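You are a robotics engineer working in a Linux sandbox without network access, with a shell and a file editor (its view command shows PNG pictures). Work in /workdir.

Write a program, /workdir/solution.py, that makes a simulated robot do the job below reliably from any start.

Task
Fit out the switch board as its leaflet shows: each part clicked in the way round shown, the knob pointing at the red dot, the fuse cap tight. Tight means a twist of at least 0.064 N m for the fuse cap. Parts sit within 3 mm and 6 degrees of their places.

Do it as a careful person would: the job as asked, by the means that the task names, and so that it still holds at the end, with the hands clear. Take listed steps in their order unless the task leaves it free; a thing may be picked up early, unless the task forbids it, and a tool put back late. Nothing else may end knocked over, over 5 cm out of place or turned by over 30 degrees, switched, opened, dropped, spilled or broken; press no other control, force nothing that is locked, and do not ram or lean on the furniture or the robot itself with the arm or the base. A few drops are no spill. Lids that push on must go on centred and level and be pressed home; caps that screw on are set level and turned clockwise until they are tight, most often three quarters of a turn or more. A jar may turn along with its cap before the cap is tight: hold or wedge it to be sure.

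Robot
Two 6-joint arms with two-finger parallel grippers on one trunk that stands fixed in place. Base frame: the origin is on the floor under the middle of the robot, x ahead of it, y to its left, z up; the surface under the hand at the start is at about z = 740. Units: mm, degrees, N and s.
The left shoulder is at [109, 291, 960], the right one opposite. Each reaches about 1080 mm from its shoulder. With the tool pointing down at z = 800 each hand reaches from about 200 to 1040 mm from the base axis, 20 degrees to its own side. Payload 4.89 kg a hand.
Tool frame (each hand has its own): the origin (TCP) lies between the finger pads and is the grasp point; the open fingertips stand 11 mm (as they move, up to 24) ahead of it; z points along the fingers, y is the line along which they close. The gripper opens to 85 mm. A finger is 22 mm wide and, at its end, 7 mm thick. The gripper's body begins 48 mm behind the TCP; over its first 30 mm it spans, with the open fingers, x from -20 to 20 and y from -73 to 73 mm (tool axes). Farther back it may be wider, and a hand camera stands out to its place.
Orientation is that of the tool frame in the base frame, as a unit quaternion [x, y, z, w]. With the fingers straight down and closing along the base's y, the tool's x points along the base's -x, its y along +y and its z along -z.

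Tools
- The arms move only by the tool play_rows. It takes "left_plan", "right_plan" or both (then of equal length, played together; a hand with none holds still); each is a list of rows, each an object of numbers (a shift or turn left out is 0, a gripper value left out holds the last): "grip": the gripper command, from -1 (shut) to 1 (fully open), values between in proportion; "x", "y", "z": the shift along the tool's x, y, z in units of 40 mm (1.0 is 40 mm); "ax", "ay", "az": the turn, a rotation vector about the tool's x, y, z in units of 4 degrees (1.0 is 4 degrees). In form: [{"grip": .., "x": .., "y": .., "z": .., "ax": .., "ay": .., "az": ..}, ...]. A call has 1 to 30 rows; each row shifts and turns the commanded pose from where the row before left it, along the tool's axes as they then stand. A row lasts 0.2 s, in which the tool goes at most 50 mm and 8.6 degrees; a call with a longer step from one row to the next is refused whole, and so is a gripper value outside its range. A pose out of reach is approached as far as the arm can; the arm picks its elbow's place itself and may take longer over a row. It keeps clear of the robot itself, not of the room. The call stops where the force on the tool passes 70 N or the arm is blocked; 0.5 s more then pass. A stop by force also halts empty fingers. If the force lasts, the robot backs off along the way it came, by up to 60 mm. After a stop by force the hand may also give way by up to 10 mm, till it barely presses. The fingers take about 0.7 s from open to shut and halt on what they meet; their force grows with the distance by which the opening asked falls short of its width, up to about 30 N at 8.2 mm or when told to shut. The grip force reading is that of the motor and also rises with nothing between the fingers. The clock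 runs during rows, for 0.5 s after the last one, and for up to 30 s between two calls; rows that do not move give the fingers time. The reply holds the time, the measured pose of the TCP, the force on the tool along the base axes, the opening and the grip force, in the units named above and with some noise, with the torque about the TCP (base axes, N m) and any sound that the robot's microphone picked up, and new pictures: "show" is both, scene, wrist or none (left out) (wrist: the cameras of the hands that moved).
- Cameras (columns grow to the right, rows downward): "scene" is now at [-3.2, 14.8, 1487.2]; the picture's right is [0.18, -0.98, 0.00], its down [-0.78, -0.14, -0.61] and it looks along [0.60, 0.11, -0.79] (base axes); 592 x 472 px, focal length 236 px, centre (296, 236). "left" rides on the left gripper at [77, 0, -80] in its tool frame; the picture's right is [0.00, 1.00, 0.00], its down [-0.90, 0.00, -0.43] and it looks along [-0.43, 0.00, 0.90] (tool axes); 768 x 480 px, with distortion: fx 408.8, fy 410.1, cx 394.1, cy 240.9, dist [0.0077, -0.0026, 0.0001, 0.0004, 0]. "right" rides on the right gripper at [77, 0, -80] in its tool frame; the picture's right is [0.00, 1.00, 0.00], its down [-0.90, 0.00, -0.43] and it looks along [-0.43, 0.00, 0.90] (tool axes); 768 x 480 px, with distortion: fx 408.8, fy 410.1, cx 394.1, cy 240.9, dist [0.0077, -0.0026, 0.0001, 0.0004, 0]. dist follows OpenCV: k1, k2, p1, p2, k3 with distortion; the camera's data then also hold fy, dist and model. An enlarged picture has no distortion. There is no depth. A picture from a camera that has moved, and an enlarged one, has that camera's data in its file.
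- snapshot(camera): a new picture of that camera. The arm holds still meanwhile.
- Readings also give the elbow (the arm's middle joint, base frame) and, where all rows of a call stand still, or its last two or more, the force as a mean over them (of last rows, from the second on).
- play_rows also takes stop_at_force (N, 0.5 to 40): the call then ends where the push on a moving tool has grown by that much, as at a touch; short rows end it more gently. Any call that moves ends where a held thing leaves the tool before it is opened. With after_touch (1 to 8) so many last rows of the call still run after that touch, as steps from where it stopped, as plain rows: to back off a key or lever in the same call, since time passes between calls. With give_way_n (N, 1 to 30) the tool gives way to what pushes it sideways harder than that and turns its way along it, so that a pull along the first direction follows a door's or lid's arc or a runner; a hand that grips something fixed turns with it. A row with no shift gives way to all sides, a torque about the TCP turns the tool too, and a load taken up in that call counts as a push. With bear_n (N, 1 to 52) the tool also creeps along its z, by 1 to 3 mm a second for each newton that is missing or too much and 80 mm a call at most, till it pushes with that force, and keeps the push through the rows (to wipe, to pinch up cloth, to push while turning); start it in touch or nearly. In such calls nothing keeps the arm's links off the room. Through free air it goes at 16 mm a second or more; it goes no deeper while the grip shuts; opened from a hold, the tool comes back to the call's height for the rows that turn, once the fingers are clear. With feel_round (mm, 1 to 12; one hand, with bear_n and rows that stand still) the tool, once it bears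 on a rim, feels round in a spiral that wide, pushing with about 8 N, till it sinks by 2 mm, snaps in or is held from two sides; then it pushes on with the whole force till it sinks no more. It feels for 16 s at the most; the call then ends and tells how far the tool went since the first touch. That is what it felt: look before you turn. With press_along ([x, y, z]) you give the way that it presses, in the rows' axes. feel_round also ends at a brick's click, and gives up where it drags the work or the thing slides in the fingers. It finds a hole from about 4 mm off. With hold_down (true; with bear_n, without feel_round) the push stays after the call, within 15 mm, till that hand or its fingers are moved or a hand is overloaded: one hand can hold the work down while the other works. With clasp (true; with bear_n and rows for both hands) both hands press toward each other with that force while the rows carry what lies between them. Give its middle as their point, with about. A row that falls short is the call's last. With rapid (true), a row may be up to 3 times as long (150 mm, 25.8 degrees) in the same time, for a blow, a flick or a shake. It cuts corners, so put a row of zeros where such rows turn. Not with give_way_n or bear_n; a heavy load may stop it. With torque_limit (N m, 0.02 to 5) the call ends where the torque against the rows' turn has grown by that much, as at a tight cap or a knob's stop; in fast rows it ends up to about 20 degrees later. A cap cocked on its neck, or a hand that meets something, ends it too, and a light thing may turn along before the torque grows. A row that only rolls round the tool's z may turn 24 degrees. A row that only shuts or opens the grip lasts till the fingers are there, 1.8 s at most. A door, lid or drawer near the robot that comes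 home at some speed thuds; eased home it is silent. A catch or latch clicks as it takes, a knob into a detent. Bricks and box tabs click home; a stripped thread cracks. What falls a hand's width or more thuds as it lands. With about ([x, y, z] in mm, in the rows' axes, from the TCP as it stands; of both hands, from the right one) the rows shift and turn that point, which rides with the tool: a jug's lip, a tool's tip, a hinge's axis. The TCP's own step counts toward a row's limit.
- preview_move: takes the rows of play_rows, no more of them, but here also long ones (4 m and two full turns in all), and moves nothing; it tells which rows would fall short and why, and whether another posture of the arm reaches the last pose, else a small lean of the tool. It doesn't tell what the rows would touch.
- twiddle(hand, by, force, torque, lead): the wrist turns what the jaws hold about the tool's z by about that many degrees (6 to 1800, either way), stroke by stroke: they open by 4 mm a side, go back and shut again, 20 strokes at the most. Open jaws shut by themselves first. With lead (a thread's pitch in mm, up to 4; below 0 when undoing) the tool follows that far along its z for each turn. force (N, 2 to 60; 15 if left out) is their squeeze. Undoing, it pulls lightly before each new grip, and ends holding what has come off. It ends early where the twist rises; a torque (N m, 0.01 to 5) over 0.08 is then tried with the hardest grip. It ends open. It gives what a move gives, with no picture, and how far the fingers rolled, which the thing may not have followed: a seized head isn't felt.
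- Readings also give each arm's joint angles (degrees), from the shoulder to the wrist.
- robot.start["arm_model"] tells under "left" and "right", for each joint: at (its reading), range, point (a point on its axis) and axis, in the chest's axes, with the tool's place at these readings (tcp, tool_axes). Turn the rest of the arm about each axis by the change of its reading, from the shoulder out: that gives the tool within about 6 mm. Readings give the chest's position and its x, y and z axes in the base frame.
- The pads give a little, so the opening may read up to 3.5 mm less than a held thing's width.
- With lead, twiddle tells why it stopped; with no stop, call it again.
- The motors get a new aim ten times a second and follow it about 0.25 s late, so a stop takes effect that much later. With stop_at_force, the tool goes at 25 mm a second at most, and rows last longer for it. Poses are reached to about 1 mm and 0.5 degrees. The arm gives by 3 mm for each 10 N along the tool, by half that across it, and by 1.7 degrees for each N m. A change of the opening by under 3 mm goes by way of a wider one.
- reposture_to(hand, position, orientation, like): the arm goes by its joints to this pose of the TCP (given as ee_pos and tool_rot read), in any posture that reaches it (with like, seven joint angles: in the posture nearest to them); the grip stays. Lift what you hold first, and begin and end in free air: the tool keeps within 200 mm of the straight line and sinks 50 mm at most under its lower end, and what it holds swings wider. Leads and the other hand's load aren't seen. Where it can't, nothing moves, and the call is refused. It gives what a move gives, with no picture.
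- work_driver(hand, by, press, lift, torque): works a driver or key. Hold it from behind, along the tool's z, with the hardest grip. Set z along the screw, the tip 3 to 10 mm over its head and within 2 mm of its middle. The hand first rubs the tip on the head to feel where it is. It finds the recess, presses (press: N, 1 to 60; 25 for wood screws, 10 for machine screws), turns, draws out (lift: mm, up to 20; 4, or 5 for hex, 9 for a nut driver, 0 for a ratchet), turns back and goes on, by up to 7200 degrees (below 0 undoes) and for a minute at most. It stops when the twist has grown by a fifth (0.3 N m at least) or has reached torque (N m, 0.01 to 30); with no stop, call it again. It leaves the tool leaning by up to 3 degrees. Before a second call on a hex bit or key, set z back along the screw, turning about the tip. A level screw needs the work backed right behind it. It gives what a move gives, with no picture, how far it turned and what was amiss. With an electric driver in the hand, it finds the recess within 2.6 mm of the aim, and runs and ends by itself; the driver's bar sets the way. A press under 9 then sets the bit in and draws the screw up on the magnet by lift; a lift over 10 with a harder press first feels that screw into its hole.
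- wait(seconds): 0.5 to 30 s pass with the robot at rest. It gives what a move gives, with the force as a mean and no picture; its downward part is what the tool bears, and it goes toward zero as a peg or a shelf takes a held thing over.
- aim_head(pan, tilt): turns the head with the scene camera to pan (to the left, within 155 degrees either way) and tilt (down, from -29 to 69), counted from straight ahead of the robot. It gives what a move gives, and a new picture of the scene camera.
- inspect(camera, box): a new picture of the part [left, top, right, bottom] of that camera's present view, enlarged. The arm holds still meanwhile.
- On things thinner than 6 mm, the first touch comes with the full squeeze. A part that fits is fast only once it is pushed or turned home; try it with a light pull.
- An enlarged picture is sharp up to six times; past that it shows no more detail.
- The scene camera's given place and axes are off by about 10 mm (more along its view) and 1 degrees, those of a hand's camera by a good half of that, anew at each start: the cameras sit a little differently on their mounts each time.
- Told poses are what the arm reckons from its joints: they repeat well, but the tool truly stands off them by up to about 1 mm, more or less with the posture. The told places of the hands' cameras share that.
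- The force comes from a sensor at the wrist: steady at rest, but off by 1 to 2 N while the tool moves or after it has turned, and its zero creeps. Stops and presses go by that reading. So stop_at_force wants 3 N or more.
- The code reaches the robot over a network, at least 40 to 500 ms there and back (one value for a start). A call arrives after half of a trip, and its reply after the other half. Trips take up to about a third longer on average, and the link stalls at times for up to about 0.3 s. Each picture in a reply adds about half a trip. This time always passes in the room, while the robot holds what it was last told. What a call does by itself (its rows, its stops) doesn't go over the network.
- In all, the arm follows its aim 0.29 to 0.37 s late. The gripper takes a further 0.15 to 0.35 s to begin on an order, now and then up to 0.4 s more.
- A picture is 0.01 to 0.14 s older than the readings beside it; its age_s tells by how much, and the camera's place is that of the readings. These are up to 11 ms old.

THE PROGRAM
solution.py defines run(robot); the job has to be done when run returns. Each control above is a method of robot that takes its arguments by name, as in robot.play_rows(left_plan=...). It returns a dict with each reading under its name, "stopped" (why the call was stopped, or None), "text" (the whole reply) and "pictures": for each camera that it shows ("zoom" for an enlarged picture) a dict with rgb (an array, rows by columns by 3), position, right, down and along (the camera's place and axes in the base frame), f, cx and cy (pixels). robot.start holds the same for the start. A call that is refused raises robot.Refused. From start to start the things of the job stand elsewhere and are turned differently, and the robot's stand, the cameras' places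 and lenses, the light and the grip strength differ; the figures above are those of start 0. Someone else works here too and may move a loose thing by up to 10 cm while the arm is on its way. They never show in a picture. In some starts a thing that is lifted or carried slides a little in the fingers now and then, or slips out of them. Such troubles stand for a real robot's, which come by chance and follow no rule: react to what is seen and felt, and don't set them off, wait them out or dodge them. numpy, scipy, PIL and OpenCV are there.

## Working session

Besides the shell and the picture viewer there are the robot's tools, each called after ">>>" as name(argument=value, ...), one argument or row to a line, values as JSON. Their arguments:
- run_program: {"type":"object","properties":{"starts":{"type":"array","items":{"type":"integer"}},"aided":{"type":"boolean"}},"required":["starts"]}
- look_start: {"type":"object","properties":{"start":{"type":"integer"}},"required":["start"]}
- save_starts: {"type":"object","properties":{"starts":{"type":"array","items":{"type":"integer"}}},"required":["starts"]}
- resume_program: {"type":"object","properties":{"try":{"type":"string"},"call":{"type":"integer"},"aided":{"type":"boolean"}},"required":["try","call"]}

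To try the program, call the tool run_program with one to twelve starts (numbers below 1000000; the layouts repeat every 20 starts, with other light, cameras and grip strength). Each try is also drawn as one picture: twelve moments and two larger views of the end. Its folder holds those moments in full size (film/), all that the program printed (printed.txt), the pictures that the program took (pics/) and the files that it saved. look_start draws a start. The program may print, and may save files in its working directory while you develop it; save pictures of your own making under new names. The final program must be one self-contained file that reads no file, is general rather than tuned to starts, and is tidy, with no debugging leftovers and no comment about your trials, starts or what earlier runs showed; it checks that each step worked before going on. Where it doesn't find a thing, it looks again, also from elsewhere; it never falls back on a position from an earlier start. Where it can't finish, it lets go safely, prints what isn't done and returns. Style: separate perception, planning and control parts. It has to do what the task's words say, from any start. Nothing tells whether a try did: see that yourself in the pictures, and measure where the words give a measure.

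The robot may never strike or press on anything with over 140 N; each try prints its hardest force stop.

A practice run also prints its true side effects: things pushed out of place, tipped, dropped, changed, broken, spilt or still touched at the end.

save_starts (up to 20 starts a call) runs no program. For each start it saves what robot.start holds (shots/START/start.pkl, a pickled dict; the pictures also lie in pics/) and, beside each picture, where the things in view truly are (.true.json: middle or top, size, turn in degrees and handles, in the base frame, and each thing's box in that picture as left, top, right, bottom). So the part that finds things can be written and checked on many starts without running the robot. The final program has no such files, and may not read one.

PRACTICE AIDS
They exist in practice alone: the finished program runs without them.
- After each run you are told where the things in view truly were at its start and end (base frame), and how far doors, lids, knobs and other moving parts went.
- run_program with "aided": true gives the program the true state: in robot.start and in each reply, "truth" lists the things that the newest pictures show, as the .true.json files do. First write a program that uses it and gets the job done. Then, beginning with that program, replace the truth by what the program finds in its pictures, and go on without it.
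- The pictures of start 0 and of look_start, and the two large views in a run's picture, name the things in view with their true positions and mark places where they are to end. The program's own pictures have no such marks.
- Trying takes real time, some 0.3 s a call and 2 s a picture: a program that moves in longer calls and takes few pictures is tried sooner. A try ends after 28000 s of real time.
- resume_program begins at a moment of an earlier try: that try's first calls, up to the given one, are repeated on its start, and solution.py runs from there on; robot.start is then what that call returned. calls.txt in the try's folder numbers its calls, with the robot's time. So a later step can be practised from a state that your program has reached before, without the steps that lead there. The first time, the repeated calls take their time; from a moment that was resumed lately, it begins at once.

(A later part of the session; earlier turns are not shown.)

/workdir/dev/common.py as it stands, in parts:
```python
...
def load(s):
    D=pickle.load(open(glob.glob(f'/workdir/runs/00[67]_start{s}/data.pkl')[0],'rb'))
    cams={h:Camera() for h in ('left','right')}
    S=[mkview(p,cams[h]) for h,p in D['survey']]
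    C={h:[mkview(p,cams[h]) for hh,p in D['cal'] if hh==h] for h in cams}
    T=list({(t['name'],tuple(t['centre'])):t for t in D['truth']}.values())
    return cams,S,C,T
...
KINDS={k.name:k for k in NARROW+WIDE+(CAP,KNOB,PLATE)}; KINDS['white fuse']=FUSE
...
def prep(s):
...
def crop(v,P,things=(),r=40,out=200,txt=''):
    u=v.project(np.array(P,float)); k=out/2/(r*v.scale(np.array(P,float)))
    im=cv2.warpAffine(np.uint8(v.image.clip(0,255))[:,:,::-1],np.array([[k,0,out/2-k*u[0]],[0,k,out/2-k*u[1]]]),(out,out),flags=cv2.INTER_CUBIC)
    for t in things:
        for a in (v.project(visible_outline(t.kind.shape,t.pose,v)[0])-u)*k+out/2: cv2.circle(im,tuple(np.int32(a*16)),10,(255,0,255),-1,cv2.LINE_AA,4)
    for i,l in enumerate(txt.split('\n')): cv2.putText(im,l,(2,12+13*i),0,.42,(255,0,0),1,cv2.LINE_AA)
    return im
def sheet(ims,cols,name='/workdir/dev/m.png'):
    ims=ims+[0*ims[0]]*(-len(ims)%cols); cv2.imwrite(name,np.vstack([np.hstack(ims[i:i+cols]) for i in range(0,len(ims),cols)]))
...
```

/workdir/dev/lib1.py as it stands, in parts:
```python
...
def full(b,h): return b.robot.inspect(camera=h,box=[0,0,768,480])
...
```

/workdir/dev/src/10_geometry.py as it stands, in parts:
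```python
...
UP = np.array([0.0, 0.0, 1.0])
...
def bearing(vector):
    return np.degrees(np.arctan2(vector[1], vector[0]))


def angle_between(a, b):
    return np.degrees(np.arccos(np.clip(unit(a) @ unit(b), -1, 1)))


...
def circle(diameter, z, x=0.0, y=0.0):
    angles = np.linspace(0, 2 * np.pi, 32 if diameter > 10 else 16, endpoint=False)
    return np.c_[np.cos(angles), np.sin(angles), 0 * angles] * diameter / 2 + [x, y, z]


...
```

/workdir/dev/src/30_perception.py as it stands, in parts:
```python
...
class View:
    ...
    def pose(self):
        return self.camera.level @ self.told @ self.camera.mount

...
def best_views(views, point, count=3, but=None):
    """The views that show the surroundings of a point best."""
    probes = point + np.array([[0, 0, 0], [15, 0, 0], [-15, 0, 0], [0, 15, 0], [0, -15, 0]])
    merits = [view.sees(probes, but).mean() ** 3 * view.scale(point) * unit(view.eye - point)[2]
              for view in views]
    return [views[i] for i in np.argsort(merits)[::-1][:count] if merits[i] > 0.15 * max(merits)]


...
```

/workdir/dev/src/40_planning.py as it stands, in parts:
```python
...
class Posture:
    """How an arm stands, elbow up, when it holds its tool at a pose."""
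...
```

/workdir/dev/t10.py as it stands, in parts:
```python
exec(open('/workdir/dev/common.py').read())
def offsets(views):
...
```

```bash
cd /workdir && cat > /tmp/a.py <<'P'
exec(open('/workdir/dev/common.py').read())
D=pickle.load(open('runs/021_start21/prev.pkl','rb'))
import collections
rows=[]
for side,tool,n,t in D:
    why=re.findall(r'\(row \d+: ([^;]*)',t); why=why[0][-18:] if why else 'ok'
    last=bool(re.search(rf'\b{n}\b[^(]*\(',t.split('\n')[0])) if why!='ok' else False
    P=Posture(side,tool); rows.append((why,last,side,tool,P))
print(collections.Counter((r[0],r[1]) for r in rows))
im=np.full((800,1500,3),255,np.uint8)
col={'ok':(200,200,200)}
for why,last,side,tool,P in rows:
    c=(0,0,255) if 'other' in why else (255,0,0) if 'body' in why else (0,160,0) if why!='ok' else (190,190,190)
    j=P.joints[-1]
    cv2.circle(im,(int(750-side*j[1]),int(900-j[0])),4,c,-1)
    if c==(0,160,0): print(why,last,side,tool[:3,3],angle_between(tool[:3,2],-UP).round(),round(P.roll),round(P.spare),round(P.heading))
for x in range(100,900,100): cv2.putText(im,str(x),(0,900-x),0,.5,(0,0,0))
for y in range(-700,800,100): cv2.putText(im,str(y),(735-y,795),0,.5,(0,0,0))
cv2.imwrite('dev/m.png',cv2.resize(im,None,fx=.7,fy=.7,interpolation=cv2.INTER_AREA))
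for w in ('ok','other','body'):
    print(w,np.percentile([r[2]*r[4].heading for r in rows if w in r[0]],[0,2,10,50,90,100]))
P
python3 /tmp/a.py | head -40
```

```text
Counter({('ok', False): 648, ('meet the other arm', True): 29, ("t the robot's body", True): 23})
ok [-68.45 -59.77 -50.87  -9.56  32.85 103.44]
other [-80.98 -76.61 -71.81 -66.75 -59.9  -58.26]
body [-72.26 -70.16 -58.42 -21.89  64.16  99.17]
```

View /workdir/dev/m.png

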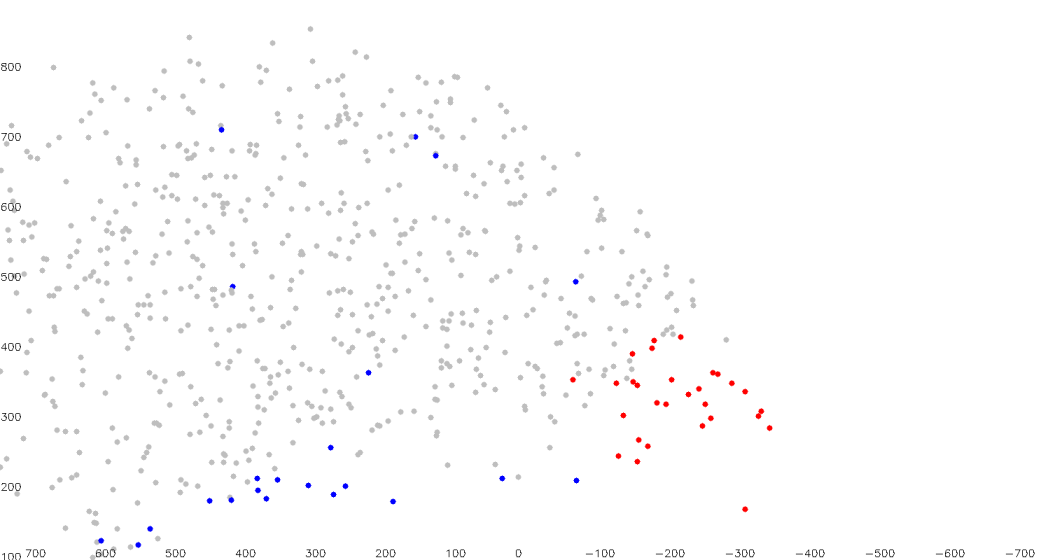

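```bash
cd /workdir && cat >> /tmp/a.py <<'P'
print()
def fold(side,tool,P):
    sh=np.array([60,side*420,960.]); ahead=np.array([np.cos(np.radians(P.heading)),np.sin(np.radians(P.heading)),0])
    d=P.joints[-1]-sh; r,h=d@ahead,d[2]; L=np.hypot(r,h)
    a=np.arctan2(h,r)-np.arccos(np.clip((392**2+L*L-425**2)/(2*392*L),-1,1))
    fore=ahead*np.cos(a)+UP*np.sin(a)
    return angle_between(fore,P.joints[0]-P.joints[1]),angle_between(fore,tool[:3,2]),L
for why,last,side,tool,P in rows:
    if 'body' in why: print(side,P.joints[-1].round(),P.joints[:,0].min().round(),angle_between(tool[:3,2],-UP).round(),'roll',round(P.roll),'spare',round(P.spare),np.round(fold(side,tool,P)))
print(np.percentile([fold(*r[2:]) for r in rows if r[0]=='ok'],[0,2,10,50,90,98,100],axis=0).T)
P
python3 /tmp/a.py | tail -27
```

```text
1 [214. -74. 838.] 90.0 60.0 roll -132 spare 286 [101.  53. 531.]
1 [216.  33. 930.] 96.0 45.0 roll 77 spare 303 [ 77.  46. 419.]
1 [  39.  576. 1120.] 39.0 45.0 roll -165 spare 43 [  6.  96. 224.]
1 [491. 418. 972.] 491.0 60.0 roll 70 spare 316 [ 78.  59. 431.]
1 [705. 157. 992.] 656.0 60.0 roll 84 spare 120 [ 36.  73. 697.]
1 [145. 535. 941.] 145.0 30.0 roll -150 spare 28 [126.  39. 144.]
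1 [ 127.  605. 1084.] 127.0 60.0 roll 16 spare 82 [  7.  96. 233.]
1 [368. 224. 986.] 299.0 60.0 roll 80 spare 250 [ 73.  61. 366.]
1 [206. 310. 883.] 130.0 45.0 roll 26 spare 68 [148.  61. 199.]
1 [184. 189. 946.] 70.0 60.0 roll -55 spare 147 [ 51.  63. 262.]
1 [205. 257. 985.] 110.0 15.0 roll 24 spare 104 [ 90.   6. 220.]
1 [215. 353. 936.] 166.0 30.0 roll -12 spare 54 [127.  37. 170.]
1 [260. 277. 915.] 187.0 60.0 roll 7 spare 131 [149.  60. 250.]
-1 [ 122. -552. 1081.] 122.0 60.0 roll 158 spare 31 [  7.  95. 190.]
-1 [ 677. -127.  890.] 622.0 60.0 roll 94 spare 130 [ 43.  70. 687.]
-1 [ 715. -433.  854.] 715.0 60.0 roll 119 spare 154 [ 71.  59. 663.]
-1 [ 199. -381.  996.] 168.0 15.0 roll -61 spare 30 [ 85.  14. 149.]
-1 [ 188. -369.  938.] 143.0 30.0 roll -21 spare 22 [131.  42. 139.]
-1 [ 185. -451. 1027.] 185.0 15.0 roll 134 spare 13 [ 55.  36. 145.]
-1 [ 185. -420. 1017.] 185.0 0.0 roll -42 spare 10 [ 70.  20. 138.]
-1 [498.  73. 959.] 401.0 60.0 roll 119 spare 158 [ 63.  61. 659.]
-1 [ 194. -273.  979.] 99.0 45.0 roll -118 spare 83 [ 61.  49. 199.]
-1 [ 217. -382.  935.] 189.0 30.0 roll -3 spare 46 [129.  39. 163.]
[[  0.14   2.26   8.81  36.53  83.69 116.35 150.18]
 [  4.92  12.48  26.06  56.69  90.18 112.61 137.72]
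 [162.91 207.5  287.43 541.43 743.27 792.6  806.97]]
```

```bash
cd /workdir && cat dev/t9.py; cat > /tmp/a.py <<'P'
exec(open('/workdir/dev/common.py').read())
ims=[]
for s,P,r in ((26,(495,-319,750),50),(28,(996,270,760),130),(36,None,130),(38,None,130),(39,None,130)):
    S,L,T=prep(s)
    if P is None:
        g=max((g for g in T if g['name'] in KINDS and g['name']!='face plate'),key=lambda g:g['centre'][0]-(abs(g['centre'][1]) if s!=36 else 0)); P=g['centre']; print(s,g)
    print(s,L[2].pose[:3,3],bearing(L[2].pose[:3,0]),[g for g in T if 'leaflet' in g['name']])
    for v in S: v.covers=[]
    for v in (best_views(S,np.array(P,float),2)*2)[:2]: ims.append(crop(v,P,L[2:],r=r,out=380,txt=str(s)))
sheet(ims[::2]+ims[1::2],5)
P
python3 /tmp/a.py
```

```text
exec(open('/workdir/dev/common.py').read())
for s in map(int,sys.argv[1:]):
    S,L,T=prep(s); sc=Scene(); sc.board,sc.leaflet,sc.trays=L[0],L[2],L[3:]; sc.bare=bare_places(Plan(S,*sc.area,20))
    sc.find_parts(S,[st.kind for st in STEPS],*sc.area)
    j=Job.__new__(Job); j.scene=sc; j.doubts=[]
    class A: pass
    j.arms={sd:A() for sd in (1,-1)}
    for sd in (1,-1): j.arms[sd].pose=rest_pose(sd)
    o=f'{s} vp{[len(viewpoints(sd,sc.board.middle+[0,0,28],220,sc.obstacles())) for sd in (1,-1)]} '
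    for j.done,st in enumerate(STEPS):
        sc.board=Thing(board_after(j.done),sc.board.pose)
        for k in range(3):
            part=j.likeliest(st.kind); t0=time.time()
            if part is None: o+=f' NONE {st.kind.name}'; break
            try: tr,direct=j.plan(part,st)
            except Setback as e: o+=f' [{e} {part.middle.round()} {time.time()-t0:.0f}s]'; sc.parts.remove(part); continue
            dt=time.time()-t0; sc.parts.remove(part)
            r1=plan_route(tr.side,j.arms[tr.side].pose,tr.pick@shift(z=-HOVER),tr.opening,None,sc.obstacles())
            r2=plan_route(tr.side,tr.pick,tr.place,tr.width,part.moved(inverse(tr.pick)),sc.obstacles())
            j.arms[tr.side].pose=tr.place; j.arms[-tr.side].pose=rest_pose(-tr.side)
            o+=f' {"LR"[tr.side<0]}{tr.cost:.1f}'+(f'({part.kind.name[:7]} w{tr.width} t{angle_between(tr.pick[:3,2],-UP):.0f} {dt:.0f}s)' if tr.cost>2 or dt>2 else '')+('' if r1 and r2 else ' NOROUTE')
            if direct: break
            o+=f'->{tr.place[:2,3].round()}'; sc.parts.append(part.moved(tr.place@inverse(tr.pick))); sc.parts[-1].kind=st.kind
    print(o,flush=True)
26 [904.43  36.59 740.03] -89.8301053220958 [{'name': 'switch board leaflet', 'centre': [901.0, 38.0, 873.0], 'size': [420.0, 193.0, 265.0], 'yaw': -90.0, 'tilt': 0, 'foot_top_z': [740.0, 1005.0]}]
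28 [991.29  11.92 740.03] -89.78489912353166 [{'name': 'switch board leaflet', 'centre': [988.0, 10.0, 873.0], 'size': [420.0, 193.0, 265.0], 'yaw': -90.0, 'tilt': 0, 'foot_top_z': [740.0, 1005.0]}]
36 {'name': 'blank module', 'centre': [1028.0, 274.0, 756.0], 'size': [22.0, 45.0, 32.0], 'yaw': -103.0, 'tilt': 0, 'foot_top_z': [740.0, 772.0]}
36 [1054.47  -11.19  740.02] -89.410027481039 []
38 {'name': 'fuse holder', 'centre': [764.0, 28.0, 759.0], 'size': [22.0, 45.0, 38.0], 'yaw': -177.0, 'tilt': 0, 'foot_top_z': [740.0, 778.0]}
38 [897.37  48.21 740.04] -89.97763728359516 [{'name': 'switch board leaflet', 'centre': [892.0, 48.0, 873.0], 'size': [420.0, 193.0, 265.0], 'yaw': -90.0, 'tilt': 0, 'foot_top_z': [740.0, 1005.0]}]
39 {'name': 'fuse holder', 'centre': [812.0, 147.0, 759.0], 'size': [22.0, 45.0, 38.0], 'yaw': -174.0, 'tilt': 0, 'foot_top_z': [740.0, 778.0]}
39 [944.66  72.07 740.02] -91.44230515230807 [{'name': 'switch board leaflet', 'centre': [943.0, 73.0, 873.0], 'size': [420.0, 193.0, 265.0], 'yaw': -91.0, 'tilt': 0, 'foot_top_z': [740.0, 1005.0]}]
```

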